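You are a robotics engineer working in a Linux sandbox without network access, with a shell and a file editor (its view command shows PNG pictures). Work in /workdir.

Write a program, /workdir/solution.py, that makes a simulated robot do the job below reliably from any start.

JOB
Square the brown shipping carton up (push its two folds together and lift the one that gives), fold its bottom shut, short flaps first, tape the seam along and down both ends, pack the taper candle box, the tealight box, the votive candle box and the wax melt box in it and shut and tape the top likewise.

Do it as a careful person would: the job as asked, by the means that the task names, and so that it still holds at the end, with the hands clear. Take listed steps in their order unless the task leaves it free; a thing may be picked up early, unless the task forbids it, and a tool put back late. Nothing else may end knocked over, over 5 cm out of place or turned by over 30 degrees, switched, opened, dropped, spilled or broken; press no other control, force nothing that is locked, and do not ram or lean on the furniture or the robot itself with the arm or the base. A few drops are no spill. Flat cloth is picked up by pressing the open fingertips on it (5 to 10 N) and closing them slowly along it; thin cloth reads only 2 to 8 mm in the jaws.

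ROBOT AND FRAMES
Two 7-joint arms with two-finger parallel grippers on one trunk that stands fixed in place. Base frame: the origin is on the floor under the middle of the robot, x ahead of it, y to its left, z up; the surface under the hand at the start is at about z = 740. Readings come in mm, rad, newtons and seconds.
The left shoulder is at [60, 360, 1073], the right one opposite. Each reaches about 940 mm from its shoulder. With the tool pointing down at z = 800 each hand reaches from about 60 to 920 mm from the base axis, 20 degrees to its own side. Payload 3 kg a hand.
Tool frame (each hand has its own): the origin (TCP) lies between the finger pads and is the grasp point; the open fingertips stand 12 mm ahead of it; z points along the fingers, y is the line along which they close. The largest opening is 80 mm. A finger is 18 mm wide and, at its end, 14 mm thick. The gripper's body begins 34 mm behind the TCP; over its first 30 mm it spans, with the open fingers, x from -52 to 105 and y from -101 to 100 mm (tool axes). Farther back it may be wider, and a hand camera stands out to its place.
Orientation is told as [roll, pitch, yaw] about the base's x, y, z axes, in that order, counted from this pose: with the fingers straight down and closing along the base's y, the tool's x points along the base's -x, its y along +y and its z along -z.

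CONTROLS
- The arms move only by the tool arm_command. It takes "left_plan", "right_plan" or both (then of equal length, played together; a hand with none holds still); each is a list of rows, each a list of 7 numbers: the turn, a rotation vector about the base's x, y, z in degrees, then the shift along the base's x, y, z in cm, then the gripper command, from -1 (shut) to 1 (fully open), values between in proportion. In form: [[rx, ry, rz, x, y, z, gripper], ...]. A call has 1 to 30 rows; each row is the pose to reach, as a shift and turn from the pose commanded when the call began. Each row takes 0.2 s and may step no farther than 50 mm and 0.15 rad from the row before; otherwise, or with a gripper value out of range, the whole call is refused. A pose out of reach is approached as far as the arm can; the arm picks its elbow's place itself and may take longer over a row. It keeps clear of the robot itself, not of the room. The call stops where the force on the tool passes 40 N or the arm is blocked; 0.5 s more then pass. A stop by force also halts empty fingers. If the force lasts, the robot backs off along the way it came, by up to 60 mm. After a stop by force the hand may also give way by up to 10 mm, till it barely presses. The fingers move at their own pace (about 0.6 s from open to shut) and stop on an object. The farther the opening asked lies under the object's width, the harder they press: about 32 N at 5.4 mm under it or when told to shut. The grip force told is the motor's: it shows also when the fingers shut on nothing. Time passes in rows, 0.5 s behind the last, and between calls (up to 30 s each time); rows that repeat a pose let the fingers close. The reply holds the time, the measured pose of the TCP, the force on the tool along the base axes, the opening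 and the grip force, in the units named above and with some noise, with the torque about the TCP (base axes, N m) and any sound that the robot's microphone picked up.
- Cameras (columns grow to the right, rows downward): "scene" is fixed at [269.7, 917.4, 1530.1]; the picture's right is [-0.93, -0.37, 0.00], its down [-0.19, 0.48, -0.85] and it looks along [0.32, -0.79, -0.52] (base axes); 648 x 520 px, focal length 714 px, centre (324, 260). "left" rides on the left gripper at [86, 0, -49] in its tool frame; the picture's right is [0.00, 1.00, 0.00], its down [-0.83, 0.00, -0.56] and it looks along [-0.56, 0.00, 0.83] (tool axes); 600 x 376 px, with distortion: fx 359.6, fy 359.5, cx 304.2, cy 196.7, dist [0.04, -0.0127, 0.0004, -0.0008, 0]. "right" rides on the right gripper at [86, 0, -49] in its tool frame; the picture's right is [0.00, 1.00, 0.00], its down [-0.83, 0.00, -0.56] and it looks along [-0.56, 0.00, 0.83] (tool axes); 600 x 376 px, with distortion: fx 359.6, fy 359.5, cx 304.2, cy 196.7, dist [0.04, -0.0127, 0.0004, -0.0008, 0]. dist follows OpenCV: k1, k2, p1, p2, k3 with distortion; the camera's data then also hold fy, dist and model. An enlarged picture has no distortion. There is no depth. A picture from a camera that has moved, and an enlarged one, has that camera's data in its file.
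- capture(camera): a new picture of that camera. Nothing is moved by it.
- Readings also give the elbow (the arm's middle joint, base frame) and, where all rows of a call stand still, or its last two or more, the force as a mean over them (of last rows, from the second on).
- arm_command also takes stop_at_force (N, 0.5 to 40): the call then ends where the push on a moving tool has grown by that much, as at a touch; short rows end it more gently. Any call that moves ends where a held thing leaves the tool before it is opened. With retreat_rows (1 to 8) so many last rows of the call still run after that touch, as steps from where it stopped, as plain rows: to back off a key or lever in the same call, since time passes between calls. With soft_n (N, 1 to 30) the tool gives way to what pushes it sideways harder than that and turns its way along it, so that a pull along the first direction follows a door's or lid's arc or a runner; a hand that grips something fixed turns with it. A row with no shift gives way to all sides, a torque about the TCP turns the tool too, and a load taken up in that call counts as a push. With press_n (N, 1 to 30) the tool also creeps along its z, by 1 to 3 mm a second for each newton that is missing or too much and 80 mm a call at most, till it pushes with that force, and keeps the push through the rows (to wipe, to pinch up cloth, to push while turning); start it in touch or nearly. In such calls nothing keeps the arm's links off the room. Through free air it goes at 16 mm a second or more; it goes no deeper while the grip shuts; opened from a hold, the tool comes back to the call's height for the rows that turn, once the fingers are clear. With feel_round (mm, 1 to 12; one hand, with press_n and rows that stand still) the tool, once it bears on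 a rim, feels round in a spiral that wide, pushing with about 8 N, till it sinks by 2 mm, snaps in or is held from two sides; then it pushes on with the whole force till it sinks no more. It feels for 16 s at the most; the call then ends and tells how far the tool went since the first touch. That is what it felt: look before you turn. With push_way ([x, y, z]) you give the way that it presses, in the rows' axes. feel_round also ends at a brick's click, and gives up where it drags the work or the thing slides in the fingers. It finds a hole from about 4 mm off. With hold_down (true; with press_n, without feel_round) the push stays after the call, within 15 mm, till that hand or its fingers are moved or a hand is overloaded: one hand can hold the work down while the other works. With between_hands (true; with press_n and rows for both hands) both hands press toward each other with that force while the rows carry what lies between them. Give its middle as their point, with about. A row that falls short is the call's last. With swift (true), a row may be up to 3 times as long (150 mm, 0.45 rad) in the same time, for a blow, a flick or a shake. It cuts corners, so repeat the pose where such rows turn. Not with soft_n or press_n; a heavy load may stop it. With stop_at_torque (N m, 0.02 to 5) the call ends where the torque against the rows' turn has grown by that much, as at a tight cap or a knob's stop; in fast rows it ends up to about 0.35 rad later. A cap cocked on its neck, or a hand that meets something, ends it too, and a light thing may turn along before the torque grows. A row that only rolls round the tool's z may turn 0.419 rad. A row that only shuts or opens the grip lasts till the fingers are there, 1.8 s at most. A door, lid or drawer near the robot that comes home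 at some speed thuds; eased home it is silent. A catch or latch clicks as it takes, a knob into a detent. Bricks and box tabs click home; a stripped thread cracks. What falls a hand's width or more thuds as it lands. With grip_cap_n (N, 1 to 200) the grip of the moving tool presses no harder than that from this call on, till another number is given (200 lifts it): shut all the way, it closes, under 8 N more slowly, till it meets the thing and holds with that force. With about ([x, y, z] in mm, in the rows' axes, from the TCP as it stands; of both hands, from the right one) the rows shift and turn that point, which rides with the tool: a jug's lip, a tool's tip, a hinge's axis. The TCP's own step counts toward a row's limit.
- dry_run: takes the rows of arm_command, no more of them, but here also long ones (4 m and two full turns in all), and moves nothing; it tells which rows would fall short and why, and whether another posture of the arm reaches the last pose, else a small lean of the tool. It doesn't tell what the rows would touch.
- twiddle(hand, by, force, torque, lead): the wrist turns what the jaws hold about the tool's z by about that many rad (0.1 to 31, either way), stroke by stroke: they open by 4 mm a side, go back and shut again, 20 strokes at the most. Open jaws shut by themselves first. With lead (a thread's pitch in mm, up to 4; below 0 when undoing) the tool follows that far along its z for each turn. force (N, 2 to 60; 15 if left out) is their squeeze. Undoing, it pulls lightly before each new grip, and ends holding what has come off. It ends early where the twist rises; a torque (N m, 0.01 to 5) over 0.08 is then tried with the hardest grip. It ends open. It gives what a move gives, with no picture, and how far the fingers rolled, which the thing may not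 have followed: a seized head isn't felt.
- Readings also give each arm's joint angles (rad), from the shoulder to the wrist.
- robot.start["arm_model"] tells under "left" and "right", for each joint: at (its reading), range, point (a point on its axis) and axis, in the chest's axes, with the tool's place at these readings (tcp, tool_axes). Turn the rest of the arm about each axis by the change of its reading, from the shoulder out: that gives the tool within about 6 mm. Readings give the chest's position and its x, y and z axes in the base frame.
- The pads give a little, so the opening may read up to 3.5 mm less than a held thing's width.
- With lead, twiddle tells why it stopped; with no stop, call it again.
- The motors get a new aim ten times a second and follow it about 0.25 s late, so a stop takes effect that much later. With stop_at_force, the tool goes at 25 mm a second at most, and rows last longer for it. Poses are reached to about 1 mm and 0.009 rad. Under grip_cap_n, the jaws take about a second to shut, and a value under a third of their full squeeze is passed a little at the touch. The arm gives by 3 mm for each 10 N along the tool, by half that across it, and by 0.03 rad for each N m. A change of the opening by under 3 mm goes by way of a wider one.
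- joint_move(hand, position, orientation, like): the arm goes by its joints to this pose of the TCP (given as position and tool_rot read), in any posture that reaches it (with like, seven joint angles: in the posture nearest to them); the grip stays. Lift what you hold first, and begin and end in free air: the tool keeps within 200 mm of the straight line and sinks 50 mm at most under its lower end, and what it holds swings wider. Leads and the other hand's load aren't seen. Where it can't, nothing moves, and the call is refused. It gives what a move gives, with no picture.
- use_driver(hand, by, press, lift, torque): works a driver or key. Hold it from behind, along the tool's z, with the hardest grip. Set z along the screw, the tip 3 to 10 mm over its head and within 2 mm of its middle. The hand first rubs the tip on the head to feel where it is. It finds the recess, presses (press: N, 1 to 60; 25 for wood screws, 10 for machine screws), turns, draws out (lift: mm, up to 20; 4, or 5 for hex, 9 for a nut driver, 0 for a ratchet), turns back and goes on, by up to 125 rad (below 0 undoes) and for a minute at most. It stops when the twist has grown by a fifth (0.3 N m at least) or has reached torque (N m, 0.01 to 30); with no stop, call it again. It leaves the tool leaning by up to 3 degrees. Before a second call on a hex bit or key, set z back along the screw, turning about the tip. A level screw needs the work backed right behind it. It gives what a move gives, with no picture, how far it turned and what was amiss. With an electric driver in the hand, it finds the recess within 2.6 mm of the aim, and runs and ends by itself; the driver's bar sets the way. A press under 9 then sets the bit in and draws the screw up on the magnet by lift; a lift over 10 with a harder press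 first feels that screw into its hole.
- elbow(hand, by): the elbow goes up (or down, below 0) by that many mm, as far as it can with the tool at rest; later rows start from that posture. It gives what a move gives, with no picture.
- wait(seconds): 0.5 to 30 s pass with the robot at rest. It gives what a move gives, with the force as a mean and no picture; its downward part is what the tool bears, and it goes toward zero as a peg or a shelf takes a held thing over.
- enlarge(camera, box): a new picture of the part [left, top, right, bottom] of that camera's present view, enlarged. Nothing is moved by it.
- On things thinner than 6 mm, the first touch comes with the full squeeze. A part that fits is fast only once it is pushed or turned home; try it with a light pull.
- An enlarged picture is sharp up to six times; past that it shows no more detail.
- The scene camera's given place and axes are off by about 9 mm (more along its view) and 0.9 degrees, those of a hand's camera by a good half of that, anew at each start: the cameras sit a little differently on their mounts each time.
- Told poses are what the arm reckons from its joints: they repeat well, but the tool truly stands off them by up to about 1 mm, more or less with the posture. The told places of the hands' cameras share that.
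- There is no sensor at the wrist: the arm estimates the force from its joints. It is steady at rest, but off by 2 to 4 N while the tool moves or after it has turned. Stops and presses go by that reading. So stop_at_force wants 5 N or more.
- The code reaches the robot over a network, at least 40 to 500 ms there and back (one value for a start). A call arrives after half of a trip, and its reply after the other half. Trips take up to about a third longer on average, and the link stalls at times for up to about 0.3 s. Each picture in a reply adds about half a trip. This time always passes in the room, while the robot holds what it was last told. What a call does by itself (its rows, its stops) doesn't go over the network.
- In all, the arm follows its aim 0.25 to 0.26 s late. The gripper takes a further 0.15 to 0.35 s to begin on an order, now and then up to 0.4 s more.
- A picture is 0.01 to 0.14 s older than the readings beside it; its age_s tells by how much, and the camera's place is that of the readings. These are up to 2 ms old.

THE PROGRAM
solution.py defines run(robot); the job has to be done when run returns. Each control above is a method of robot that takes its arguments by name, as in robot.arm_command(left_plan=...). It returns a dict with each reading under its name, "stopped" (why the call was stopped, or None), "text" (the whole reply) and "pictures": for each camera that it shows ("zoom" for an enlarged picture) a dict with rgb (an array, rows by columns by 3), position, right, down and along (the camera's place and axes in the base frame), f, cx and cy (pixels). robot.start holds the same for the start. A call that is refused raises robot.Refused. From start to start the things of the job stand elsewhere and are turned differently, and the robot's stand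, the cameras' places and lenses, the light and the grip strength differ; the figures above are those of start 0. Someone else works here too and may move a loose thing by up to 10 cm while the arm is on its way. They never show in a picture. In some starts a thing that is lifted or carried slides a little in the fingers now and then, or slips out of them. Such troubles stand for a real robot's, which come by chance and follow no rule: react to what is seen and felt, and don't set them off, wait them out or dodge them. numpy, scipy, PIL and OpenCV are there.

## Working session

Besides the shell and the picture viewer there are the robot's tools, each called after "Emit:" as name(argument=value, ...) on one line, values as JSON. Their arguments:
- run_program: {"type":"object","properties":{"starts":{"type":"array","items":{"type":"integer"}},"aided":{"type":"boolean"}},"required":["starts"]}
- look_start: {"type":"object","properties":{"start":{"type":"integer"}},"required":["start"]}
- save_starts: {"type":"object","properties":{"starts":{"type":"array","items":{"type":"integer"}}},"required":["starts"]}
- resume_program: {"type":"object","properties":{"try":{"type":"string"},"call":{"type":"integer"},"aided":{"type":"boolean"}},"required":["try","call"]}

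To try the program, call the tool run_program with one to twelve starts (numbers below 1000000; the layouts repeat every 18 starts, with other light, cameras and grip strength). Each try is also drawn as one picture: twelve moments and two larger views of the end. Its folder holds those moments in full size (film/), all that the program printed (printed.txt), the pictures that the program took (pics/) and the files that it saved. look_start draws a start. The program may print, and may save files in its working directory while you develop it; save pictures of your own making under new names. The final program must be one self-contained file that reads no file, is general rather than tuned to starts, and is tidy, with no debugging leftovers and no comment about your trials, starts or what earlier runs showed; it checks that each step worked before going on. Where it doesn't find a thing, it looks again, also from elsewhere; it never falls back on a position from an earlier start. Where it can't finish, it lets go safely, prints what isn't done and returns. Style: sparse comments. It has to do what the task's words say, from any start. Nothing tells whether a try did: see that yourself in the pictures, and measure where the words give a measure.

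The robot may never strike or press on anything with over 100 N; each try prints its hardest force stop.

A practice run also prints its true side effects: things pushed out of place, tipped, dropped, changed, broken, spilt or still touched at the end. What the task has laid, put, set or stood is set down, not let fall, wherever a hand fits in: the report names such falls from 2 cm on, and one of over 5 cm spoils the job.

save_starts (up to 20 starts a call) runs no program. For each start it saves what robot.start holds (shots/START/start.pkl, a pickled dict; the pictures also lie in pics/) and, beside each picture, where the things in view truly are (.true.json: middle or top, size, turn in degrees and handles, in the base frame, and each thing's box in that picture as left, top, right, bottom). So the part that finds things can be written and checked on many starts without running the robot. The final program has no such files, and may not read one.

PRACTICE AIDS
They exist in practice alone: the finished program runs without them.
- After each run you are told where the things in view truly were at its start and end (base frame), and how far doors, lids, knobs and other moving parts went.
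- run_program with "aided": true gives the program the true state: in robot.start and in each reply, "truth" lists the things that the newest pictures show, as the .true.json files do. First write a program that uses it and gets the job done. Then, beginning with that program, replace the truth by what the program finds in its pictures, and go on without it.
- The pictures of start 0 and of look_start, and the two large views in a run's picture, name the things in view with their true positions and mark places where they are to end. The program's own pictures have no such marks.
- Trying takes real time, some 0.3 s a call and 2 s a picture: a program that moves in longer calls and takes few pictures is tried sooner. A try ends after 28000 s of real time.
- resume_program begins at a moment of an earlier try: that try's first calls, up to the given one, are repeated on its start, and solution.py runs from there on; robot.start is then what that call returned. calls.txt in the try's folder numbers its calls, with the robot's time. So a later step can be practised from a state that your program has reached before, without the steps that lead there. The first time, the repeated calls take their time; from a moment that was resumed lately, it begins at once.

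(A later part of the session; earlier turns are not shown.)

```bash
cd /workdir && sed -n 1,340p src/d_job.py
```

```text
class Job:
    """Each step looks first, does what is still missing and raises Failed if that did not work."""

    # Box: place along the seam, turn of the hand from the seam, grips off the box's middle, the box it lies on.
    PACKING = {'taper candle box': (30, 47, [6], None), 'tealight box': (30, 47, [0, -22, 22], 'taper candle box'),
               'votive candle box': (-33, 133, [32], None), 'wax melt box': (-33, 133, [28], 'votive candle box')}

    def __init__(self, robot):
        self.arms = Arms(robot)
        self.eyes = Eyes(robot, self.arms)
        self.gun_home = self.gun_hold = self.gun_as_taken = None
        self.box_in_hand = None

    def plan(self):
        part = functools.partial
        return [('finding the things', self.eyes.survey),
                ('bringing the boxes within reach', self.gather),
                ('squaring the carton', self.square),
                ('standing it bottom up', self.stand_up),
                ('folding and taping the bottom', part(self.shut, UPENDED)),
                ('turning it over', self.turn_over),
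                *[(f'packing the {name}', part(self.pack, name)) for name in BOXES],
                ('folding and taping the top', part(self.shut, UPRIGHT)),
                ('taking the hands away', part(self.arms.park, L, R))]

    def let_go(self):
        """Puts down what is held and takes the hands out of the work."""
        arms = self.arms
        for h in (R, L):
            if (self.gun_hold if h == L else self.box_in_hand) is None and arms.opening[h] < 10:
                arms.jaws({h: arms.width(h) + 15})
        arms.withdraw()
        if self.box_in_hand:
            self.put_back()
        if self.gun_hold:
            arms.park(R)
            self.return_gun()
        arms.park(L, R)

    # Where things go

    def outlines(self, but=None):
        shapes = []
        for name, place in self.eyes.places.items():
            if name == GUN:
                shapes += [rectangle(place, place[2], x_range, vec(*y_range) * self.eyes.sizes[GUN][1])
                           for x_range, y_range in (((-57, 120), (-73, 56)), ((-192, -57), (-45, -12)))]
            elif name != but:
                shapes.append(footprint(place, self.eyes.sizes[name]))
        return shapes

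    def turning_spot(self):
        """Where the lying carton can be turned round."""
        rims = np.concatenate([np.linspace(r, np.roll(r, 1, 0), 12).reshape(-1, 2) for r in self.outlines()])

        def cost(p):
            room = np.linalg.norm(rims - p[:2], axis=1).min()
            return 10 * max(0, 200 - room) + 3 * max(0, 225 - room) + abs(p[0] - 520) + 0.5 * abs(p[1] - 110)
        return min((vec(x, y, TABLE) for x in self.eyes.edge + np.arange(85, 290, 10) for y in range(-60, 300, 10)), key=cost)

    def working_spot(self):
        """Where and how the carton stands so that both arms can work on it and the boxes can be picked up."""
        others = self.outlines()
        hands = [rectangle(place, place[2], (-55, 55), (-105, 105)) for name, place in self.eyes.places.items() if name != GUN]

        def seam(p):
            return azimuth(p - SHOULDER[L]) + 58 - 4 * ramp(p[0], 500, 540)

        def cost(p):
            outline = rectangle(p, seam(p), (-125, 125), (-90, 90))
            reach = np.linalg.norm((p - SHOULDER[L])[:2])
            holder = p + heading(seam(p)) * 90 + Z * 220, leaning(heading(seam(p) - 45), 30, X)
            return (10 * max(0, 45 - least_gap(outline, others)) + 3 * max(0, 15 - least_gap(outline, hands))
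                    + abs(reach - 545) + 0.3 * abs(p[1] - 40) + 3 * max(0, stretch(R, holder)))
        spot = min((vec(x, y, TABLE) for x in self.eyes.edge + np.arange(100, 300, 10) for y in range(-40, 260, 10)), key=cost)
        return spot, seam(spot)

    # Squaring

    def square(self):
        arms = self.arms
        centre, u, skew, _ = self.eyes.see_carton()
        if skew > 55:
            return
        w = np.cross(Z, u)
        stopper, lifter = (L, R) if u[1] < 0 else (R, L)
        others = self.outlines()

        def room(offset):
            fingers = ((288, 325), (offset - 12, offset + 12)), ((-170, -120), (offset - 42, offset + 42))
            return min(10, *[least_gap(rectangle(centre, azimuth(u), *f), others) for f in fingers]) - abs(offset) / 20
        centre = centre + w * max(range(-20, 21, 5), key=room)
        floor = {L: 0., R: 0.}

        def stop(s, z, tilt):
            return tip_at(centre + u * s + Z * (z + floor[stopper]), leaning(-u, tilt, -u), x=9)

        def hook(s, z, tilt):
            Q = leaning(u, tilt, -w * np.sign(w[0]))
            return tip_at(centre + u * s + Z * (z + floor[lifter]), Q, y=40 * np.sign(Q[:, 1] @ u))

        def folds(a, closer):
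            """The hands at the two folds with the carton open by a degrees."""
            give = max(0, 27 - 66 * cos(a) / sin(a))
            return {stopper: stop(-139 + closer - give, 0.8, 5 + 17.5 * ramp(a, 25, 55)),
                    lifter: hook(122 - closer + 170 * cos(a) + 3 * ramp(a, 40, 90), 3.9 + 170 * sin(a), 6 - 5 * ramp(a, 60, 90))}

        start = max(2, skew)
        arms.opening.update({stopper: 40, lifter: 80})
        beside = {stopper: stop(-150, 2.5, 0), lifter: hook(300, 4, 6) if start < 6 else folds(start, -8)[lifter]}
        arms.travel({h: shifted(pose, Z * 50) for h, pose in beside.items()}, TABLE + 220)
        self.eyes.confirm(L, R)
        arms.go(beside, 15)
        for h in (L, R) if start < 6 else (stopper,):
            gone = arms.press({h: -Z}, 5, 9, 'the table')
            floor[h] = 4 - gone
            arms.shift({h: Z * gone})
        arms.go(folds(start, -7), 5)
        rest = arms.at_rest()
        arms.go(folds(start, 0), 2)
        closer = arms.press({stopper: u, lifter: -u}, 7 if start < 6 else 3, 7, 'the folds', rest)
        for first, last in itertools.pairwise([start] + [a for a in (12, 20, 28, 90) if a > start]):
            poses = [folds(a, closer) for a in steps([first, last], 2)]
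            arms.go({h: [pose[h] for pose in poses] for h in (L, R)})
            if last < 30 and not 1.5 < (arms.force(lifter) - rest[lifter]) @ u < 25:
                raise Failed('the fold did not give')
        arms.press({lifter: -Z}, 14, 10, 'the raised fold', rest)
        arms.go({stopper: [stop(-190, 15, 22), stop(-215, 70, 20), stop(-330, 130, 20), stop(-350, 260, 10)]}, 25)

        # Card springs back, so the creases are bent well past square.
        top = arms.aim[lifter]
        for arc in ([(90, 0), (105, 0), (130, 2)], [(130, 2), (90, 2), (75, 7), (65, 20)]):
            arms.go({lifter: [shifted(top, 170 * (u * cos(a) + Z * (sin(a) - 1)) + Z * up) for a, up in steps(arc, (2.5, 9))]})
            arms.wait(6)
        arms.shift({lifter: Z * 60 + u * 5}, 15)
        self.eyes.carton[3] = 68
        if self.eyes.see_carton()[2] < 55:
            raise Failed('the carton did not stay open')

    def turn_lying(self):
        """Turns the open carton between both hands until its bottom faces the left arm."""
        arms = self.arms
        for attempt in range(3):
            centre, u, skew, _ = self.eyes.see_carton()
            turn = wrap(180 - azimuth(u))
            spot = self.turning_spot()
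            if abs(turn) < 15 and np.linalg.norm(spot - centre) < 60:
                return
            top = centre + u * 170 * cos(skew) + Z * (170 * sin(skew) - 3)
            left = np.sign((rot(Z, turn / 2) @ u)[1])
            out = {L: u * left, R: -u * left}
            beside = {h: (top + out[h] * (158 if out[h] @ u < 0 else 151), frame(-Z, out[h])) for h in out}
            arms.opening.update({L: 80, R: 80})
            arms.travel({h: shifted(beside[h], Z * 60) for h in out}, TABLE + 260)
            self.eyes.confirm(L, R)
            arms.go(beside, 20)
            rest = arms.at_rest()
            arms.shift({h: -15 * out[h] for h in out}, 5)
            arms.press({h: -out[h] for h in out}, 4, 14, 'the carton', rest)
            held = dict(arms.aim)
            ways = [(centre + (spot - centre) * ramp(t, 0, 0.35), rot(Z, turn * ramp(t, 0.15, 1))) for t in np.linspace(0, 1, 40)]
            self.eyes.carton[:3] = *spot[:2], 180
            arms.go({h: [(p + T @ (held[h][0] - centre), T @ held[h][1]) for p, T in ways] for h in out}, 15)
            arms.shift({h: rot(Z, turn) @ out[h] * 20 for h in out}, 8)
        raise Failed('the carton could not be turned')

    def stand_up(self):
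        """Takes the carton by an upper flap and stands it bottom up on the working spot."""
        arms = self.arms
        if self.eyes.posture(UPENDED, None) == UPENDED:
            return
        self.turn_lying()
        centre, u, skew, _ = self.eyes.see_carton()
        w = np.cross(Z, u)
        grip, Q = centre + u * (170 * cos(skew) - 30) + Z * (170 * sin(skew) + 5) - w * 118, frame(w, u)
        arms.opening[L] = 40
        arms.park(R)
        arms.travel({L: (grip - w * 70, Q)}, TABLE + 260)
        self.eyes.confirm(L)
        arms.go({L: (grip, Q)}, 5, stop_at_force=12)
        arms.grip(L, 0.6, 9, 'the flap')
        pivot = centre + w * 136.5
        arms.go({L: [(pivot + rot(-u, 90 * t) @ (grip - pivot) - w * 200 * t + Z * 12 * ramp(t, 0, 0.3), rot(-u, 90 * t) @ Q)
                     for t in np.linspace(0, 1, 30)]})
        spot, seam = self.working_spot()
        p, Q = arms.aim[L]
        turn = rot(Z, wrap(seam + 5 - azimuth(-u)))
        self.eyes.expect(UPENDED, spot, seam + 5)
        arms.go({L: (at_height(spot + turn @ w * 84, p[2]), turn @ Q)}, 12, 3)
        arms.shift({L: -Z * 12}, 3)
        arms.jaws({L: 30})
        arms.shift({L: Z * 50}, 15)
        self.eyes.see_carton()

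    # Folding

    def shut(self, rim):
        if self.gun_home is not None:
            self.retrieve_gun()
        for _ in range(9):
            right, far, left, near = self.eyes.see_carton()[3]
            if min(left, right) > 64 and self.taped(rim):
                return
            if max(left, right) < 15 and min(far, near) < 50:
                self.fold_short_flaps(rim)
            elif max(far, near) < 50:
                raise Failed('a long flap is in before the short ones')
            elif left < 33:
                self.fold_long_flap(L, rim)
            elif right < 33:
                self.fold_long_flap(R, rim)
            else:
                self.tape(rim)
        raise Failed('the flaps did not stay shut')

    def fold_short_flaps(self, rim):
        """Both hands bend the short flaps in at once, so that their pushes cancel and square the carton."""
        arms = self.arms
        centre, s, skew, _ = self.eyes.see_carton()
        normal = rot(Z, skew - 90) @ s
        deepest = {L: 120, R: 120} if rim == UPENDED else {L: 108, R: 102}

        def pose(h, bend, reach):
            side = SIDE[h]
            bend = min(bend, deepest[h])
            inward = -side * unit(normal + (s - normal) * ramp(bend, 0, 80))
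            Q = frame(-Z, side * rot(Z, 70) @ s)
            point = (centre + side * s * LONG / 2 + Z * (rim - 4.5) + reach * (Z * cos(bend) + inward * sin(bend))
                     + 2 * (Z * sin(bend) - inward * cos(bend)))
            return tip_at(point, Q, y=54 * np.sign(Q[:, 1] @ inward))

        arms.opening.update({L: 80, R: 80})
        arms.travel({h: pose(h, -14, 130) for h in (L, R)}, TABLE + rim + 150)
        self.eyes.confirm(L, R)
        arms.go({h: pose(h, -24, 64) for h in (L, R)}, 15)
        arc = steps([(-24, 64), (0, 60), (90, 59), (105, 60), (120, 64), (90, 59), (60, 66), (30, 120)], (5, 8))
        arms.go({h: [pose(h, *a) for a in arc] for h in (L, R)})

    def fold_long_flap(self, h, rim):
        """A fingertip takes the flap down by its edge. The other hand keeps the short flaps down till it covers them."""
        arms = self.arms
        centre, s, _, bends = self.eyes.see_carton()
        k = np.cross(Z, s)
        start, edge, inward = bends[2 if h == L else 0] - 1, FLAP - 3, -SIDE[h] * k

        def holder(along, up, roll):
            Q = rot(-k, roll) @ leaning(-k, 28, k)
            return tip_at(centre + s * along + k * 4 + Z * (rim + up), Q, x=-9, y=-54 * np.sign(Q[:, 1] @ s))

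        def folder(bend, reach):
            point = (centre - inward * SHORT / 2 + s * (132 if h == L else 0) + Z * rim
                     + reach * (Z * cos(bend) + inward * sin(bend)) + 2 * (Z * sin(bend) - inward * cos(bend)))
            return tip_at(point, leaning(-inward, 20, -inward))

        def fold(*arc):
            arms.go({h: [folder(*a) for a in steps(arc, (3, 4))]})

        first = h == L and start < 25
        arms.opening.update({L: 80, R: 80})
        arms.travel({h: folder(start, 125), **({R: holder(-72, 120, 15)} if first else {})}, TABLE + rim + 150)
        self.eyes.confirm(L, R)
        if first:
            arms.go({R: holder(-72, 55, 15)}, 15)
            way = (-72, 55, 15), (-66, 22, 15), (-47, 20, 15), (-48, 0, 13), (-54, -6.5, 0)
            arms.go({R: [holder(*a) for a in steps(way, (4, 4, 2))]})
        fold((start, 100), (start, edge), (48, edge))
        if first:
            arms.go({R: [shifted(arms.aim[R], Z * 36 - k * 8), shifted(arms.aim[R], Z * 105 - k * 35)]}, 12)
            arms.shift({R: Z * 20 - k * 120})
        fold((48, edge), (89, edge), (89, edge), (89, edge), (70, edge + 1), (55, edge + 5), (45, 115))

    # Taping

    def gun_pose(self, hub, turn):
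        p, Q = self.gun_hold or (GUN_GRIP, GUN_TOOL)
        return hub + turn @ p, turn @ Q

    def gun_lying(self, place, up=0.):
        return self.gun_pose(at_height(place, TABLE + GUN_MIDDLE + up), rot(Z, place[2]))

    def gun_upright(self, roller, s, lean, pry=0.):
        """The gun nose down, leaning toward s; pry turns the hand further, to press the roller on a wall."""
        k = np.cross(Z, s)
        turn = rot(k, lean) @ np.column_stack([-Z, -s, k])
        p, Q = self.gun_pose(roller - turn @ GUN_ROLLER, turn)
        return p, rot(k, pry) @ Q

    def gun_swing(self):
        """The lowest way on which the gun turns from lying over its place to upright beyond the carton."""
        eyes, blocks = self.eyes, self.blocks(GUN)
        s = heading(eyes.carton[2])
        lying = self.gun_lying(self.gun_home, 30)
        turned = lying[0], rot(Z, azimuth(s) - 120 - self.gun_home[2]) @ lying[1]
        upright = self.gun_upright(at_height(eyes.carton, TABLE + eyes.rim + 60) + s * 185, s, 30)
        balls, radii = (np.array([0 * Z, GUN_ROLLER, GUN_BUTT]) - GUN_GRIP) @ GUN_TOOL, vec(70, 55, 50)

        def raised(pose):
            points = pose[0] + balls @ pose[1].T
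            room = np.min([points[:, 2] - TABLE] + [clearance(points, *b) for b in blocks], 0)
            return pose if (room > radii).all() else raised(shifted(pose, Z * 5))

        way = [raised(self.arms.drawn_in(L, blend(a, b, t))) for a, b, count in ((lying, turned, 5), (turned, upright, 28))
               for t in np.linspace(0, 1, count)]
        heights = np.maximum.accumulate([p[2] for p, _ in way[1:] + way[-1:]])
        return [(at_height(p, z), Q) for (p, Q), z in zip(way, heights)]

    def check_gun(self):
        """Measures how far the gun has slid and swung in the fingers."""
        x, y, _, z, pitch, _ = self.eyes.held_gun() - self.gun_as_taken
        hub = rot(Y, -pitch) @ (vec(x, y, z) - GUN_GRIP)
        grip = vec(-np.sqrt(hub[0] ** 2 + hub[1] ** 2 - GUN_GRIP[1] ** 2), GUN_GRIP[1], -hub[2])
        self.gun_hold = grip, rot(Y, -pitch) @ GUN_TOOL
        return np.linalg.norm(grip - GUN_GRIP) + abs(pitch)

    def take_gun(self):
        arms = self.arms
        place = self.eyes.find(GUN, L, 1040)
        arms.opening[L] = 40
        arms.travel({L: self.gun_lying(place, 70)}, 1000)
        self.eyes.confirm(L, name=GUN)
        arms.go({L: self.gun_lying(place)}, 10)
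        if self.gun_home is None:
            self.gun_home = place
        self.eyes.handled.add(GUN)
        arms.grip(L, 16, 28, 'the tape gun')
        self.gun_as_taken = self.eyes.held_gun()
        if np.abs(self.gun_as_taken).max() > 7:
            raise Failed('the tape gun sits badly in the hand')
        self.gun_hold = GUN_GRIP, GUN_TOOL
        arms.shift({L: Z * 30}, 6)
        self.check_gun()

    def return_gun(self):
        arms = self.arms
        if arms.width(L) > 10:
            (p, Q), way = arms.aim[L], self.gun_swing()
            way = way[np.argmin([np.linalg.norm(turn_between(Q, pose[1])) for pose in way])::-1]
            height = max(p[2], way[0][0][2] + np.linalg.norm((way[0][0] - p)[:2]) / 4)
```

```bash
cd /workdir && sed -n 340,680p src/d_job.py
```

```text
            height = max(p[2], way[0][0][2] + np.linalg.norm((way[0][0] - p)[:2]) / 4)
            arms.go({L: [(at_height(p, height), Q), *way, self.gun_lying(self.gun_home, 30)]}, 25, 6)
            self.check_gun()
            arms.go({L: self.gun_lying(self.gun_home, 1)}, 5)
            self.eyes.places[GUN], self.gun_home = self.gun_home, None
        self.gun_hold = None
        arms.jaws({L: 40})
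        arms.shift({L: Z * 40 - arms.aim[L][1][:, 2] * 33}, 12)

    def retrieve_gun(self):
        """Puts a gun that has slipped out back in its place."""
        self.eyes.see_carton()
        place = self.eyes.find(GUN, L, 1040)
        off = place - self.gun_home
        if self.eyes.sizes[GUN] == WRONG_SIDE_UP or np.linalg.norm(off[:2]) > 45 or not -30 < wrap(off[2]) < 10:
            self.lay_out_gun(place)
        self.take_gun()
        self.return_gun()

    def lay_out_gun(self, place):
        """Hung by its butt in a light grip, the gun swings, and can be laid down right side up however it lay."""
        arms, eyes = self.arms, self.eyes
        mirror, nose = eyes.sizes[GUN], heading(place[2])
        butt = at_height(place, TABLE + GUN_MIDDLE) + rot(Z, place[2]) @ (GUN_BUTT * mirror)
        grips = [(butt, leaning(-nose, lean, nose * camera)) for lean, camera in ((25, 1), (25, -1), (0, 1), (0, -1), (-20, -1))]
        grip = next((grip for grip in grips if self.hand_fits(L, grip, 44, self.blocks(GUN))), None)
        if grip is None:
            raise OutOfReach('the tape gun is out of reach')
        arms.opening[L] = 44
        arms.travel({L: shifted(grip, Z * 70)}, 1040)
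        arms.go({L: grip}, 5, stop_at_force=12)
        arms.grip(L, 16, 28, 'the tape gun')
        camera = np.sign(grip[1][:, 0] @ nose) * mirror[1]
        spot = vec(eyes.edge + 290, 460, -100)
        nose, length = heading(spot[2]), GUN_ROLLER[0] + 12.5 - GUN_BUTT[0]
        butt = at_height(spot, TABLE + 1) + rot(Z, spot[2]) @ GUN_BUTT
        Q = leaning(-nose, 25, nose * camera)
        arc = [(butt + nose * (length * (1 - cos(a)) + a) + Z * (length * sin(a) + GUN_MIDDLE * cos(a)), Q) for a in range(90, -1, -3)]
        blocked = clearance(np.linspace(grip[0], at_height(arc[0][0], TABLE), 20), *self.blocks(GUN)[-1]).min() < 70
        arms.jaws({L: arms.width(L) - 3})
        arms.travel({L: arc[0]}, TABLE + length + (210 if blocked else 55), 15, 4)
        arms.go({L: arc}, 12)
        arms.jaws({L: 44})
        arms.shift({L: Z * 70}, 15)
        eyes.places[GUN] = spot

    def tape(self, rim):
        """One strip: up the near wall, along the seam, down the far wall, while the right hand holds the flaps."""
        arms = self.arms
        centre, s, _, bends = self.eyes.see_carton()
        k = np.cross(Z, s)
        gap_middle = FLAP * (sin(bends[0]) - sin(bends[2])) / 2
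        here = -160, 90, 0, 0

        def holder(along, across, up, side, tilt):
            toward = rot(Z, side) @ s
            return tip_at(centre + s * along + k * across + Z * (rim + up), leaning(toward, tilt, toward), x=9)

        def roller(along, up, lean, pry):
            return self.gun_upright(centre + s * along - k * 2 + Z * (rim + up), s, lean, pry)

        def roll(*way, pace=4):
            nonlocal here
            arms.go({L: [roller(*a) for a in steps([here, *way], (pace, pace, 3, 3))]})
            here = way[-1]

        arms.park(R)
        self.take_gun()
        arms.go({L: self.gun_swing() + [roller(170, 85, 30, 0), roller(*here)]}, 25, 6)
        if self.check_gun() > 16:
            raise Failed('the tape gun slid in the hand')
        arms.opening[R] = 80
        roll((-165, 20, 0, 0), pace=15)
        arms.travel({R: holder(80, gap_middle, 110, -8, 10)}, TABLE + rim + 120)
        self.eyes.confirm(R)
        roll((-160, -44, 0, 0), pace=15)
        arms.go({R: holder(80, gap_middle, 32, -8, 10)}, 5, stop_at_force=20)
        arms.opening[R] = 56
        way = (80, gap_middle, 32, -8, 10), (80, 0, 5, -60, 30), (80, 0, -6, -60, 30)
        arms.go({R: [holder(*a) for a in steps(way, 3)]})

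        self.check_gun()
        roll((-136, -47, 0, 0), (-133, -47, 0, -11), (-133, -8, 0, -11), (-138, -8, 0, 0), pace=2.5)
        roll((-138, 10, 0, 0), (-124, 26, 0, 0), (-112, 24, 0, 0))
        self.check_gun()
        roll((-112, 10, 0, 0), (-90, 10, 0, 0), pace=3)
        arms.go({R: [holder(80, -10, 20, -60, 30), holder(90, -150, 35, -60, 30), holder(-20, -220, 40, -90, 25)]})
        roll((112, 9, 40, 0), pace=3)
        arms.go({R: holder(-55, -50, 20, -90, 25)})
        arms.go({R: holder(-55, -50, -5.5, -90, 25)}, 5)
        self.check_gun()
        roll((122, 12, 48, 0), (136, 5, 50, 0), (139, -10, 50, 0))
        roll((133, -10, 50, 13), (133, -47, 50, 13), (138, -47, 50, 0), pace=2.5)
        roll((160, -45, 45, 0), (185, 60, 30, 0), pace=8)
        arms.shift({R: Z * 40}, 10)
        arms.park(R)
        self.return_gun()

    def taped(self, rim):
        """Looks whether tape lies along the whole seam and down both end walls."""
        centre, s, _, _ = self.eyes.see_carton()
        k = np.cross(Z, s)
        cover = [self.eyes.tape_cover(self.eyes.views, centre + Z * (rim + 2) + np.outer(np.arange(-110, 111, 5), s), k)]
        self.arms.park(R)
        for side, turn in ((-1, -30), (1, -140)):
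            end = centre + side * s * (LONG + BOARD) / 2 + Z * rim
            views = self.eyes.look_at({L: (end - Z * 30, azimuth(s) + turn, 40, 230)}, TABLE + rim + 100)
            cover.append(self.eyes.tape_cover(views, end - np.outer(np.arange(10, 42, 3), Z), k))
        return min(part.mean() for part in cover) > 0.85

    # Turning over

    def turn_over(self):
        """Takes the carton between both hands by its long walls and rolls it onto its taped bottom."""
        arms = self.arms
        if self.eyes.posture(UPRIGHT, UPENDED) == UPRIGHT:
            return
        centre, s, _, _ = self.eyes.see_carton()
        k = np.cross(Z, s)

        def pose(h, out, up, roll, tilt):
            side = SIDE[h] * k
            Q = rot(k, roll) @ rot(s, SIDE[h] * tilt) @ frame(-side, -Z)
            return tip_at(centre + side * (out + 9 * abs(sin(tilt))) + Z * up, Q)

        def both(*way, sizes=(10, 10, 6, 3)):
            arms.go({h: [pose(h, *a) for a in steps(way, sizes)] for h in (L, R)})

        wall = (SHORT + BOARD) / 2
        arms.opening.update({L: 80, R: 80})
        arms.travel({h: pose(h, wall + 40, 290, 0, 60) for h in (L, R)}, 1030)
        arms.raise_elbows(L, play=0)
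        self.eyes.confirm(L, R)
        both((wall + 40, 290, 0, 60), (wall + 25, 200, 0, 28), (wall + 20, 118, 0, 28), sizes=(20, 20, 6, 5))
        rest = arms.at_rest()
        both((wall + 20, 118, 0, 28), (wall, 118, 0, 28), sizes=5)
        out = wall - arms.press({L: -k, R: k}, 10, 12, 'the carton', rest)
        self.eyes.expect(UPRIGHT, centre, azimuth(s))
        both((out, 118, 0, 28), (out, 240, 0, 0), (out, 240, 180, 0), (out, 120, 180, -20), (out, 84, 180, -20))
        arms.press({L: -Z, R: -Z}, 3, 24)
        arms.shift({L: k * 25, R: -k * 25}, 5)
        with contextlib.suppress(Failed):
            both((wall + 25, 80, 180, -20), (wall + 70, 200, 180, -35), (wall + 90, 270, 180, -48), sizes=(20, 20, 6, 5))
        arms.travel({h: (centre + SIDE[h] * k * 210 + Z * 350, rot(Z, SIDE[h] * 50) @ DOWN) for h in (L, R)}, TABLE + 350)
        self.eyes.see_carton()

    # Packing

    def box_grip(self, name, place, flip, offset):
        lie = place[2] + flip
        return (at_height(place, TABLE + self.eyes.sizes[name][2] - 9) - heading(lie) * offset,
                rot(Z, lie) @ self.packing_tilt(name))

    def packed_top(self, name):
        under = self.PACKING[name][3]
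        return (self.packed_top(under) if under else 2 * BOARD) + self.eyes.sizes[name][2]

    def packing_tilt(self, name):
        """For a low box the hand leans a little, or its wrist would meet a flap."""
        return rot(Y, 7 if self.packed_top(name) < 40 else 0) @ DOWN

    def blocks(self, but, ahead=False):
        """What is in the way of a hand now, or will be once the carton stands."""
        eyes = self.eyes
        blocks = [(place, place[2], (240, 150, 58) if name == GUN else eyes.sizes[name])
                  for name, place in eyes.places.items() if name != but]
        if eyes.rim:
            return blocks + [(eyes.carton, eyes.carton[2], (255, 185, 193))]
        if ahead:
            return blocks + [(*self.working_spot(), (275, 215, 196))]
        return blocks + [(eyes.carton[:3] + heading(eyes.carton[2]) * 85, eyes.carton[2], (415, 275, 14))]

    def hand_fits(self, h, pose, opening, blocks):
        """Whether a hand is in reach and clear of the table, the wall and the blocks."""
        if stretch(h, pose) > 6 or self.arms.wrist_room(h, pose) < 15:
            return False
        fingers = [(x, opening / 2 + y, z) for x in (-9, 9) for y, z in ((0, 12), (14, 12), (21, -8), (27, -28))]
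        body = [(x, y, z) for x in (-24, 24) for y in (60, 104) for z in (-30, -95)]
        rest = [(-56, 20, -41), (109, 20, -35), (-60, 30, -200), (60, 30, -200), (0, 65, -200)]
        half = np.array(fingers + body + rest)
        points, arm = pose[0] + np.r_[half, half * (1, -1, 1)] @ pose[1].T, forearm(h, pose)
        return 3 <= min(points[:, 2].min() - TABLE + 2, points[:, 1].min() - self.arms.wall,
                        *[min(clearance(points, *b).min(), clearance(arm, *b).min() - 55) for b in blocks])

    def on_end(self, name):
        return self.eyes.sizes[name][2] == BOXES[name][0]

    def packing_grips(self, name, place, blocks):
        """The grips that fit, the best first."""
        grips = [grip for offset in self.PACKING[name][2]
                 for grip in sorted((self.box_grip(name, place, flip, offset) for flip in (0, 180)),
                                    key=lambda grip: -self.arms.wrist_room(R, grip))]
        return [grip for grip in grips if not self.on_end(name) and self.hand_fits(R, grip, self.eyes.sizes[name][1] + 18, blocks)]

    def slide_way(self, name, touch, off):
        """Shifts by which fingertips in that pose can slide a box to a place that it can be packed from."""
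        eyes = self.eyes
        place, size, now, later = eyes.places[name], eyes.sizes[name], self.blocks(name), self.blocks(name, ahead=True)
        things = self.outlines(name)
        others = things + [footprint(at_height(*now[-1][:2]), now[-1][2]), rectangle(Y * self.arms.wall, 0, (0, 2000), (-99, 0))]
        needed = [] if eyes.rim else [rectangle(eyes.carton, eyes.carton[2], (-240, 360), (-45, 45)),
                                      rectangle(vec(eyes.edge, 110), 0, (-99, 320), (-230, 230))]
        least = min(8, least_gap(footprint(place, size), others) - 2)

        def free(by):
            return (place[0] + by[0] > min(place[0], eyes.edge + 60) - 1 and least_gap(footprint(place + by, size), others) > least
                    and self.hand_fits(R, shifted(touch, by), 10, now))

        def good(by):
            shape = footprint(place + by, size)
            return (least_gap(shape, things) > 20 and least_gap(shape, needed) > 0
                    and all(self.packing_grips(name, place + by + 6 * heading(a), later) for a in range(0, 360, 90)))

        if not self.on_end(name):
            return shortest_way(free, good)
        # Drawn outward from near an edge of its top, a box that stands on end lies down.
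        by = heading(place[2]) * np.sign(off) * (size[0] + size[2]) / 2
        room = least_gap(footprint(place + by, size[::-1]), others)
        return [0 * by, by] if abs(off) > 0.25 and room > 0 and free(0 * by) and free(by) else []

    def slide_plan(self, name):
        place, size = self.eyes.places[name], self.eyes.sizes[name]
        back = unit(at_height(SHOULDER[R] - place, 0))
        turns = [(frame(-Z, np.cross(back, Z)), 0)] + [(leaning(back, tilt, -back), -9 * bool(tilt)) for tilt in (0, 20, 30, 40)]
        for (Q, corner), off in itertools.product(turns, (0, -0.2, 0.2, -0.33, 0.33)):
            touch = tip_at(at_height(place, TABLE + size[2]) + heading(place[2]) * off * size[0], Q, x=corner)
            way = self.slide_way(name, touch, off)
            if way:
                return touch, way
        return None, []

    def slide(self, name):
        """Presses the fingertips on a box that can't be packed from where it lies, and draws it away."""
        arms = self.arms
        touch, way = self.slide_plan(name)
        if not way:
            raise OutOfReach(f'the {name} is out of reach')
        arms.opening[R] = 10
        arms.travel({R: shifted(touch, Z * 50)}, TABLE + 230)
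        self.eyes.confirm(R, name=name)
        arms.go({R: shifted(touch, Z * 2)}, 8)
        sunk = arms.press({R: -Z}, 11, 14, f'the {name}') - 2
        self.eyes.places[name] += way[-1]
        arms.go({R: [shifted(touch, by - Z * sunk) for by in way]}, 8)
        arms.shift({R: Z * 50}, 15)

    def within_reach(self, name):
        """Finds a box, moves it if need be, and gives the grip for packing it."""
        for _ in range(4):
            place = self.eyes.find(name, R, TABLE + 240)
            grips = self.packing_grips(name, place, self.blocks(name, ahead=True))
            if grips:
                return grips[0]
            self.slide(name)
        raise Failed(f'the {name} could not be brought within reach')

    def gather(self):
        """While the carton is flat, moves the boxes that the arm could not get at later."""
        places = self.eyes.places
        for name in sorted(places.keys() & BOXES, key=lambda name: np.linalg.norm((places[name] - SHOULDER[R])[:2])):
            if not self.packing_grips(name, places[name], self.blocks(name, ahead=True)) and self.slide_plan(name)[1]:
                self.arms.park(L)
                with contextlib.suppress(OutOfReach):
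                    self.within_reach(name)

    def check_box(self):
        if self.arms.width(R) < 15:
            self.box_in_hand = None
            raise Failed('the box slipped out')

    def set_down(self, pose):
        """Lowers the box until it bears, and lets go."""
        arms = self.arms
        self.check_box()
        arms.move({R: shifted(pose, -Z * 4)}, 5, stop_at_force=7)
        self.check_box()
        if arms.pose(R)[0][2] > pose[0][2] + 17:
            raise Failed('the box met something on its way down')
        arms.jaws({R: arms.width(R) + 10})
        self.box_in_hand = None

    def put_back(self):
        self.check_box()
        self.arms.travel({R: shifted(self.box_in_hand, Z * 60)}, TABLE + 260)
        self.set_down(self.box_in_hand)
        self.arms.shift({R: Z * 60})

    def pack(self, name):
        arms, eyes = self.arms, self.eyes
        along, yaw, _, _ = self.PACKING[name]
        centre, s, _, _ = eyes.see_carton()
        arms.travel({L: eyes.viewpoint(L, centre + Z * 130, -85, 55, 540)}, 1080)
        if name in eyes.handled and eyes.in_carton(name):
            return
        grip = self.within_reach(name)
        width = eyes.sizes[name][1]
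        arms.opening[R] = width + 18
        arms.travel({R: shifted(grip, Z * 60)}, TABLE + 230)
        eyes.confirm(R, name=name)
        arms.go({R: grip}, 5, stop_at_force=12)
        arms.grip(R, width - 6, width + 6, f'the {name}')
        self.box_in_hand = grip
        eyes.handled.add(name)
        arms.shift({R: Z * 15}, 5)
        Q = rot(Z, azimuth(s) + yaw) @ self.packing_tilt(name)
        goal = at_height(centre + s * along + Q[:, 2] * 50, TABLE + max(32, self.packed_top(name) - 9))
        arms.travel({R: (at_height(goal, TABLE + 245), Q)}, TABLE + 260)
        eyes.confirm(L)
        self.set_down((goal, Q))
        arms.shift({R: Z * 200}, 20)
        if not eyes.in_carton(name):
            raise Failed(f'the {name} is not in the carton')


def run(robot):
    job = Job(robot)
    plan = job.plan()
    for done, (_, step) in enumerate(plan):
        for attempt in range(4):
            try:
                step()
                break
            except (Failed, robot.Refused) as trouble:
                print(f'{plan[done][0].capitalize()}: {trouble}.')
                for _ in range(2):
                    with contextlib.suppress(Failed, robot.Refused):
                        job.let_go()
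                        break
        else:
            print('Not done: ' + '; '.join(what for what, _ in plan[done:]) + '.')
            return
```

```bash
cd /workdir && ls runs | tail -30 && cat c && for s in 2 5 6 7; do echo "=== $s"; grep -E "DROP|FAILED|drops|==|found tape" runs/063_start$s/dbg.txt | cut -c1-190; done
```

```text
058_start2
058_start4
059_start11
059_start14
059_start16
059_start4
060_start13
060_start14
060_start16
060_start4
061_start0
061_start1
061_start11
061_start12
062_start20
062_start21
062_start23
062_start24
062_start25
062_start26
062_start27
062_start28
063_start13
063_start15
063_start17
063_start2
063_start5
063_start6
063_start7
063_start9
#!/bin/bash
SKIP=' press \| C \[\|held_gun\|grip [0-9]\|== fold\|heard: rip[, rip]*$\|tape_cover #*$\| found \|== find\| survey ' /workdir/d "$@"
=== 2
0 drops {4: 283, 10: 204, 7: 6, 9: 14}
0 == finding the things t 0
17 == bringing the boxes within reach t 26
17 == squaring the carton t 26
67 == standing it bottom up t 152
116 == folding and taping the bottom t 249
116 == fold_short_flaps t 249
132 == fold_long_flap t 286
150 == fold_long_flap t 337
162 == tape t 366
171 found tape gun [770.2 187.8 -79.7] [0.5 1.1] 0.3
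227 DROP at [730.  260.6 906.2] 18.4
229 FAILED Failed('dev drop') ['shut:1093', 'tape:1314', 'return_gun:1219']
237 == folding and taping the bottom t 542
249 found tape gun [676.2 252.2 -95.2] [1.2 1.3] -1.2
265 found tape gun [631.3 453.  -99.3] [0.1 1.7] 0.7
287 == taped t 653
300 == turning it over t 679
353 == packing the taper candle box t 784
359 found taper candle box [ 433.7 -344.   -64.3] [-1.3 -1. ] 2.7
380 == packing the tealight box t 839
403 DROP at [ 584.3 -303.8  912.4] 41.8
405 FAILED Failed('dev drop') ['pack:1524', 'travel:301', 'rise:317']
413 == packing the tealight box t 899
453 == packing the votive candle box t 977
482 == packing the wax melt box t 1040
497 FAILED Failed('the wax melt box was moved') ['pack:1516', 'confirm:867']
504 == packing the wax melt box t 1083
519 == slide t 1109
543 DROP at [ 627.  -385.7 1000. ] 51.9
545 FAILED Failed('dev drop') ['pack:1524', 'travel:308']
553 == packing the wax melt box t 1172
590 == folding and taping the top t 1247
595 == fold_short_flaps t 1254
612 == fold_long_flap t 1292
632 == fold_long_flap t 1352
644 == tape t 1378
653 found tape gun [771.5 187.4 -80.3] [0.8 0.7] -0.3
698 DROP at [718.9 129.9 999.2] 32.0
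700 FAILED Failed('dev drop') ['shut:1093', 'tape:1309', 'roll:1281']
717 == folding and taping the top t 1544
750 FAILED Failed('the tape gun was not found') ['shut:1079', 'retrieve_gun:1230', 'find:775']
765 == folding and taping the top t 1638
784 FAILED Failed('stopped in row 14 (left hand): the held thing left the tool; the commanded pose is now the measured one') ['shut:1079', 'retrieve_gun:1230', 'find:773', 'look_at:702', 'tr
795 == folding and taping the top t 1692
807 found tape gun [852.4 143.3  77.5] [0.6 1.5] 0.5
807 FAILED OutOfReach('the tape gun is out of reach') ['shut:1079', 'retrieve_gun:1233', 'lay_out_gun:1245']
=== 5
0 drops {4: 29, 10: 38, 6: 6, 7: 10, 9: 4}
0 == finding the things t 0
19 == bringing the boxes within reach t 27
24 == slide t 59
43 == squaring the carton t 96
93 == standing it bottom up t 206
141 == folding and taping the bottom t 302
141 == fold_short_flaps t 302
155 == fold_long_flap t 336
174 == fold_long_flap t 389
187 == tape t 418
196 found tape gun [870.2 236.8 -80. ] [0.4 0. ] -0.0
208 DROP at [ 794.5  221.5 1078.8] 23.2
210 FAILED Failed('dev drop') ['shut:1093', 'tape:1286']
216 == folding and taping the bottom t 477
228 found tape gun [826.3 121.4 146. ] [0.3 0.2] -2.0
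228 FAILED OutOfReach('the tape gun is out of reach') ['shut:1079', 'retrieve_gun:1233', 'lay_out_gun:1245']
235 == folding and taping the bottom t 512
246 found tape gun [826.6 121.5 147.5] [0.6 0.3] -0.5
246 FAILED OutOfReach('the tape gun is out of reach') ['shut:1079', 'retrieve_gun:1233', 'lay_out_gun:1245']
253 == folding and taping the bottom t 544
264 found tape gun [826.5 121.7 147.2] [0.5 0.5] -0.8
264 FAILED OutOfReach('the tape gun is out of reach') ['shut:1079', 'retrieve_gun:1233', 'lay_out_gun:1245']
=== 6
0 drops {4: 274, 10: 40, 6: 5}
0 == finding the things t 0
17 == bringing the boxes within reach t 20
17 == squaring the carton t 20
66 == standing it bottom up t 131
115 == folding and taping the bottom t 213
115 == fold_short_flaps t 213
131 == fold_long_flap t 245
149 == fold_long_flap t 291
161 == tape t 314
170 found tape gun [701.6 223.  -74.9] [ 0.5 -1.9] 1.1
195 FAILED Failed('the carton was moved') ['shut:1093', 'tape:1292', 'confirm:867']
216 == folding and taping the bottom t 408
225 == tape t 417
234 found tape gun [701.6 223.6 -74.9] [-0.1 -2.7] 0.1
306 == taped t 574
318 == tape t 592
339 found tape gun [701.1 223.5 -75. ] [-0.7 -2.7] -0.0
409 == taped t 758
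422 == turning it over t 778
469 == packing the taper candle box t 854
475 found taper candle box [ 547.7 -288.1 -166.5] [-0.3  0.9] -0.5
485 DROP at [ 541.9 -289.5  848. ] 47.8
487 FAILED Failed('dev drop') ['pack:1524', 'travel:301', 'rise:317']
495 == packing the taper candle box t 894
517 found taper candle box [ 547.5 -288.7 -166.6] [-0.5  0.3] -0.6
539 == packing the tealight box t 960
567 == packing the votive candle box t 1011
596 == packing the wax melt box t 1065
640 == folding and taping the top t 1133
646 == fold_short_flaps t 1139
663 == fold_long_flap t 1172
683 == fold_long_flap t 1223
695 == tape t 1245
704 found tape gun [700.8 223.2 -75. ] [ 0.  -2.1] 0.0
717 DROP at [ 698.4  103.5 1138.9] 26.5
719 FAILED Failed('dev drop') ['shut:1093', 'tape:1286']
725 == folding and taping the top t 1293
758 FAILED Failed('the tape gun was not found') ['shut:1079', 'retrieve_gun:1230', 'find:775']
764 == folding and taping the top t 1352
796 FAILED Failed('the tape gun was not found') ['shut:1079', 'retrieve_gun:1230', 'find:775']
802 == folding and taping the top t 1408
821 found tape gun [700.1  66.7 136.8] [ 1.3 -1.9] -51.2
821 FAILED OutOfReach('the tape gun is out of reach') ['shut:1079', 'retrieve_gun:1233', 'lay_out_gun:1245']
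=== 7
0 drops {4: 16, 10: 16, 6: 7, 7: 6, 9: 14}
0 == finding the things t 0
19 == bringing the boxes within reach t 23
24 == slide t 56
42 == squaring the carton t 90
91 == standing it bottom up t 189
139 == folding and taping the bottom t 276
139 == fold_short_flaps t 276
156 == fold_long_flap t 310
174 == fold_long_flap t 358
186 == tape t 383
195 found tape gun [771.8 240.  -98.6] [ 1.  -0.4] 0.4
207 DROP at [751.4 287.9 891.9] 20.4
209 FAILED Failed('dev drop') ['shut:1093', 'tape:1286']
216 == folding and taping the bottom t 433
228 found tape gun [ 784.9  248.3 -127.7] [-0.2 -1. ] 0.3
232 found tape gun [ 784.6  248.5 -127.7] [-0.5 -0.8] 0.3
235 FAILED Failed('an arm could not reach') ['shut:1079', 'retrieve_gun:1234', 'take_gun:1199', 'travel:311']
243 == folding and taping the bottom t 477
256 found tape gun [ 785.   248.1 -127.8] [-0.1 -1.2] 0.2
260 found tape gun [ 784.9  248.2 -127.7] [-0.2 -1.2] 0.3
263 FAILED Failed('an arm could not reach') ['shut:1079', 'retrieve_gun:1234', 'take_gun:1199', 'travel:311']
271 == folding and taping the bottom t 521
284 found tape gun [ 785.2  248.4 -127.7] [ 0.1 -0.9] 0.3
288 found tape gun [ 785.1  248.4 -127.7] [ 0.  -0.9] 0.3
291 FAILED Failed('an arm could not reach') ['shut:1079', 'retrieve_gun:1234', 'take_gun:1199', 'travel:311']
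```

```bash
cd /workdir && awk '$1>=160 && $1<=425' runs/063_start6/dbg.txt | cut -c1-200; ls runs/063_start6 | head -80
```

```text
161 C [487.  22.  19.  90.  44.  88.  35.  88.] 0.70 err [ 0.8 -1.8 -0.9  0.8]
161 == tape t 314
170 found tape gun [701.6 223.  -74.9] [ 0.5 -1.9] 1.1
175 grip 21.9 39.1
177 held_gun [-2.6 -0.5  0.  -2.7  0.6 -0.5]
180 held_gun [-2.5 -0.1  0.  -2.8  0.6 -0.4]
185 held_gun [-2.7 -0.3  0.  -3.2  0.4 -0.5]
195 FAILED Failed('the carton was moved') ['shut:1093', 'tape:1292', 'confirm:867']
208 held_gun [-2.7  0.1  0.  -2.6  0.5 -0.4]
216 == folding and taping the bottom t 408
225 C [467.   8.  21.  90.  43.  88.  36.  88.] 0.70 err [ 0.7 -1.6 -0.5  0.4]
225 == tape t 417
234 found tape gun [701.6 223.6 -74.9] [-0.1 -2.7] 0.1
239 grip 21.9 38.9
241 held_gun [-2.7 -0.1  0.  -2.4  0.1 -0.4]
244 held_gun [-2.7  0.1  0.  -2.3  0.1 -0.2]
248 held_gun [-2.8 -0.2  0.  -2.5 -0.1 -0.4]
263 held_gun [-3.  -0.2  0.  -2.3 -0.1 -0.4]
264 !! heard: rip, rip, rip
268 held_gun [-0.   0.2  0.  -0.2 -1.1 -0.4]
269 !! heard: rip
271 !! heard: rip, rip, rip, rip, rip
272 !! heard: rip, rip, rip, rip
273 !! heard: rip
277 held_gun [ 0.   0.1  0.  -0.4 -1.  -0.2]
279 !! heard: rip
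281 !! heard: snap
293 held_gun [ 4.1  0.2  0.   6.9 -6.  -0.5]
306 C [462.   3.  21.  90.  73.  83.  87.  86.] 0.61 err [ 0.5 -1.1 -0.7  0.9]
306 == taped t 574
306 tape_cover #############################################
315 tape_cover ###########
318 tape_cover ...........
318 == tape t 592
330 C [462.   3.  21.  89.  89.  86.  88.  85.] 0.59 err [ 0.4 -1.4 -0.3  0.4]
339 found tape gun [701.1 223.5 -75. ] [-0.7 -2.7] -0.0
344 grip 21.9 39.3
346 held_gun [-2.3 -0.2  0.  -2.1  0.  -0.6]
349 held_gun [-2.5 -0.1  0.  -1.6 -0.2 -0.4]
353 held_gun [-2.4 -0.2  0.  -2.1 -0.2 -0.4]
368 held_gun [-2.5 -0.1  0.  -2.1 -0.2 -0.3]
369 !! heard: rip, rip, rip
373 held_gun [-0.6 -0.1  0.  -0.1 -1.3 -0.5]
374 !! heard: rip, rip
376 !! heard: rip, rip, rip, rip
377 !! heard: rip, rip, rip, rip, rip
378 !! heard: rip
382 held_gun [-0.5  0.2  0.  -0.  -1.3 -0.3]
384 !! heard: rip, rip, rip
385 !! heard: snap
396 held_gun [-0.1 -0.   0.  -1.5  0.  -0.5]
409 C [464.   5.  21.  89.  73.  86.  87.  87.] 0.63 err [ 0.2 -0.9 -0.8  0.7]
409 == taped t 758
409 tape_cover #############################################
418 tape_cover ###########
422 tape_cover ###########
422 == turning it over t 778
calls.txt
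dbg.txt
film
film.png
log.txt
look_005_survey.pkl
look_009_survey.pkl
look_013_survey.pkl
look_017_survey.pkl
look_021_see_carton.pkl
look_026_confirm.pkl
look_066_see_carton.pkl
look_070_confirm.pkl
look_088_see_carton.pkl
look_097_confirm.pkl
look_115_see_carton.pkl
look_121_confirm.pkl
look_131_see_carton.pkl
look_136_confirm.pkl
look_149_see_carton.pkl
look_153_confirm.pkl
look_161_see_carton.pkl
look_170_find.pkl
look_173_confirm.pkl
look_177_held_gun.pkl
look_180_held_gun.pkl
look_185_held_gun.pkl
look_195_confirm.pkl
look_208_held_gun.pkl
look_225_see_carton.pkl
look_234_find.pkl
look_237_confirm.pkl
look_241_held_gun.pkl
look_244_held_gun.pkl
look_248_held_gun.pkl
look_258_confirm.pkl
look_263_held_gun.pkl
look_268_held_gun.pkl
look_277_held_gun.pkl
look_293_held_gun.pkl
look_306_see_carton.pkl
look_315_taped.pkl
look_318_taped.pkl
look_330_see_carton.pkl
look_339_find.pkl
look_342_confirm.pkl
look_346_held_gun.pkl
look_349_held_gun.pkl
look_353_held_gun.pkl
look_363_confirm.pkl
look_368_held_gun.pkl
look_373_held_gun.pkl
look_382_held_gun.pkl
look_396_held_gun.pkl
look_409_see_carton.pkl
look_418_taped.pkl
look_422_taped.pkl
look_433_see_carton.pkl
look_438_confirm.pkl
look_469_see_carton.pkl
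look_475_find.pkl
look_480_confirm.pkl
look_505_see_carton.pkl
look_509_in_carton.pkl
look_512_in_carton.pkl
look_517_find.pkl
look_522_confirm.pkl
look_531_confirm.pkl
look_539_in_carton.pkl
look_545_see_carton.pkl
look_550_find.pkl
look_553_confirm.pkl
look_560_confirm.pkl
look_567_in_carton.pkl
look_573_see_carton.pkl
look_578_find.pkl
look_581_confirm.pkl
look_588_confirm.pkl
look_596_in_carton.pkl
look_602_see_carton.pkl
```

```bash
cd /workdir && for s in 9 13 15 17; do echo "=== $s"; grep -E "DROP|FAILED|drops|found tape" runs/063_start$s/dbg.txt | cut -c1-190; done; cat dev/pk.py
```

```text
=== 9
0 drops {4: 221, 10: 33, 8: 4, 9: 4}
181 found tape gun [787.5 220.6 -81.6] [-0.1  0.4] 0.4
227 DROP at [ 732.   134.4 1045. ] 32.6
229 FAILED Failed('dev drop') ['shut:1093', 'tape:1310', 'roll:1281']
278 FAILED Failed('the tape gun was not found') ['shut:1079', 'retrieve_gun:1230', 'find:775']
377 found taper candle box [ 415.3 -375.2  -23.6] [-0.7 -0.2] 0.4
458 DROP at [ 411.2 -271.4  830.4] 50.0
460 FAILED Failed('dev drop') ['pack:1524', 'travel:301', 'rise:317']
536 DROP at [ 696.5 -349.3  811.7] 52.0
538 FAILED Failed('dev drop') ['pack:1524', 'travel:301', 'rise:317']
646 found tape gun [797.9 154.8 -81.5] [-0.3  0.3] -0.5
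658 DROP at [ 726.9  161.6 1107.6] 27.2
660 FAILED Failed('dev drop') ['shut:1093', 'tape:1286']
698 FAILED Failed('the tape gun was not found') ['shut:1079', 'retrieve_gun:1230', 'find:775']
736 FAILED Failed('the tape gun was not found') ['shut:1079', 'retrieve_gun:1230', 'find:775']
774 FAILED Failed('the tape gun was not found') ['shut:1079', 'retrieve_gun:1230', 'find:775']
=== 13
0 drops {4: 26, 10: 55, 8: 9, 9: 8}
196 found tape gun [868.8 188.  -79.6] [-1.   1.3] 0.4
208 DROP at [ 798.6  216.9 1058.8] 22.0
210 FAILED Failed('dev drop') ['shut:1093', 'tape:1286']
249 FAILED Failed('the tape gun was not found') ['shut:1079', 'retrieve_gun:1230', 'find:775']
285 FAILED Failed('the tape gun was not found') ['shut:1079', 'retrieve_gun:1230', 'find:775']
321 FAILED Failed('the tape gun was not found') ['shut:1079', 'retrieve_gun:1230', 'find:775']
=== 15
0 drops {4: 24, 10: 51, 6: 4, 7: 4, 8: 30}
168 found tape gun [744.4 292.5 -75.2] [0.7 0.3] -0.2
180 DROP at [ 703.4  322.8 1007.2] 18.7
182 FAILED Failed('dev drop') ['shut:1093', 'tape:1286']
221 FAILED Failed('the tape gun was not found') ['shut:1079', 'retrieve_gun:1230', 'find:775']
259 FAILED Failed('the tape gun was not found') ['shut:1079', 'retrieve_gun:1230', 'find:775']
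298 FAILED Failed('the tape gun was not found') ['shut:1079', 'retrieve_gun:1230', 'find:775']
=== 17
0 drops {4: 43, 10: 195, 6: 5, 9: 38}
173 found tape gun [792.9 210.1 -69.4] [-0.1 -0.2] -0.4
186 DROP at [ 723.2  139.8 1135.1] 27.9
188 FAILED Failed('dev drop') ['shut:1093', 'tape:1286']
229 FAILED Failed('the tape gun was not found') ['shut:1079', 'retrieve_gun:1230', 'find:775']
267 FAILED Failed('the tape gun was not found') ['shut:1079', 'retrieve_gun:1230', 'find:775']
305 FAILED Failed('the tape gun was not found') ['shut:1079', 'retrieve_gun:1230', 'find:775']
import pickle,sys,cv2,numpy as np
def ld(f): return pickle.load(open(f,'rb'))
def grid(ims,cols,scale=1,f='/workdir/v/m.png'):
    h=max(i.shape[0] for i in ims); w=max(i.shape[1] for i in ims)
    W=np.zeros((h*-(-len(ims)//cols),w*cols,3),np.uint8)
    for j,i in enumerate(ims):
        if i.ndim==2: i=np.dstack([i]*3)
        W[j//cols*h:j//cols*h+i.shape[0],j%cols*w:j%cols*w+i.shape[1]]=i
    if scale!=1: W=cv2.resize(W,None,fx=scale,fy=scale,interpolation=cv2.INTER_AREA if scale<1 else cv2.INTER_CUBIC)
    cv2.imwrite(f,W[:,:,::-1])
if __name__=='__main__':
    grid([p['rgb'] for f in sys.argv[3:] for p in ld(f)['pics'].values()],int(sys.argv[1]),float(sys.argv[2]))
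```

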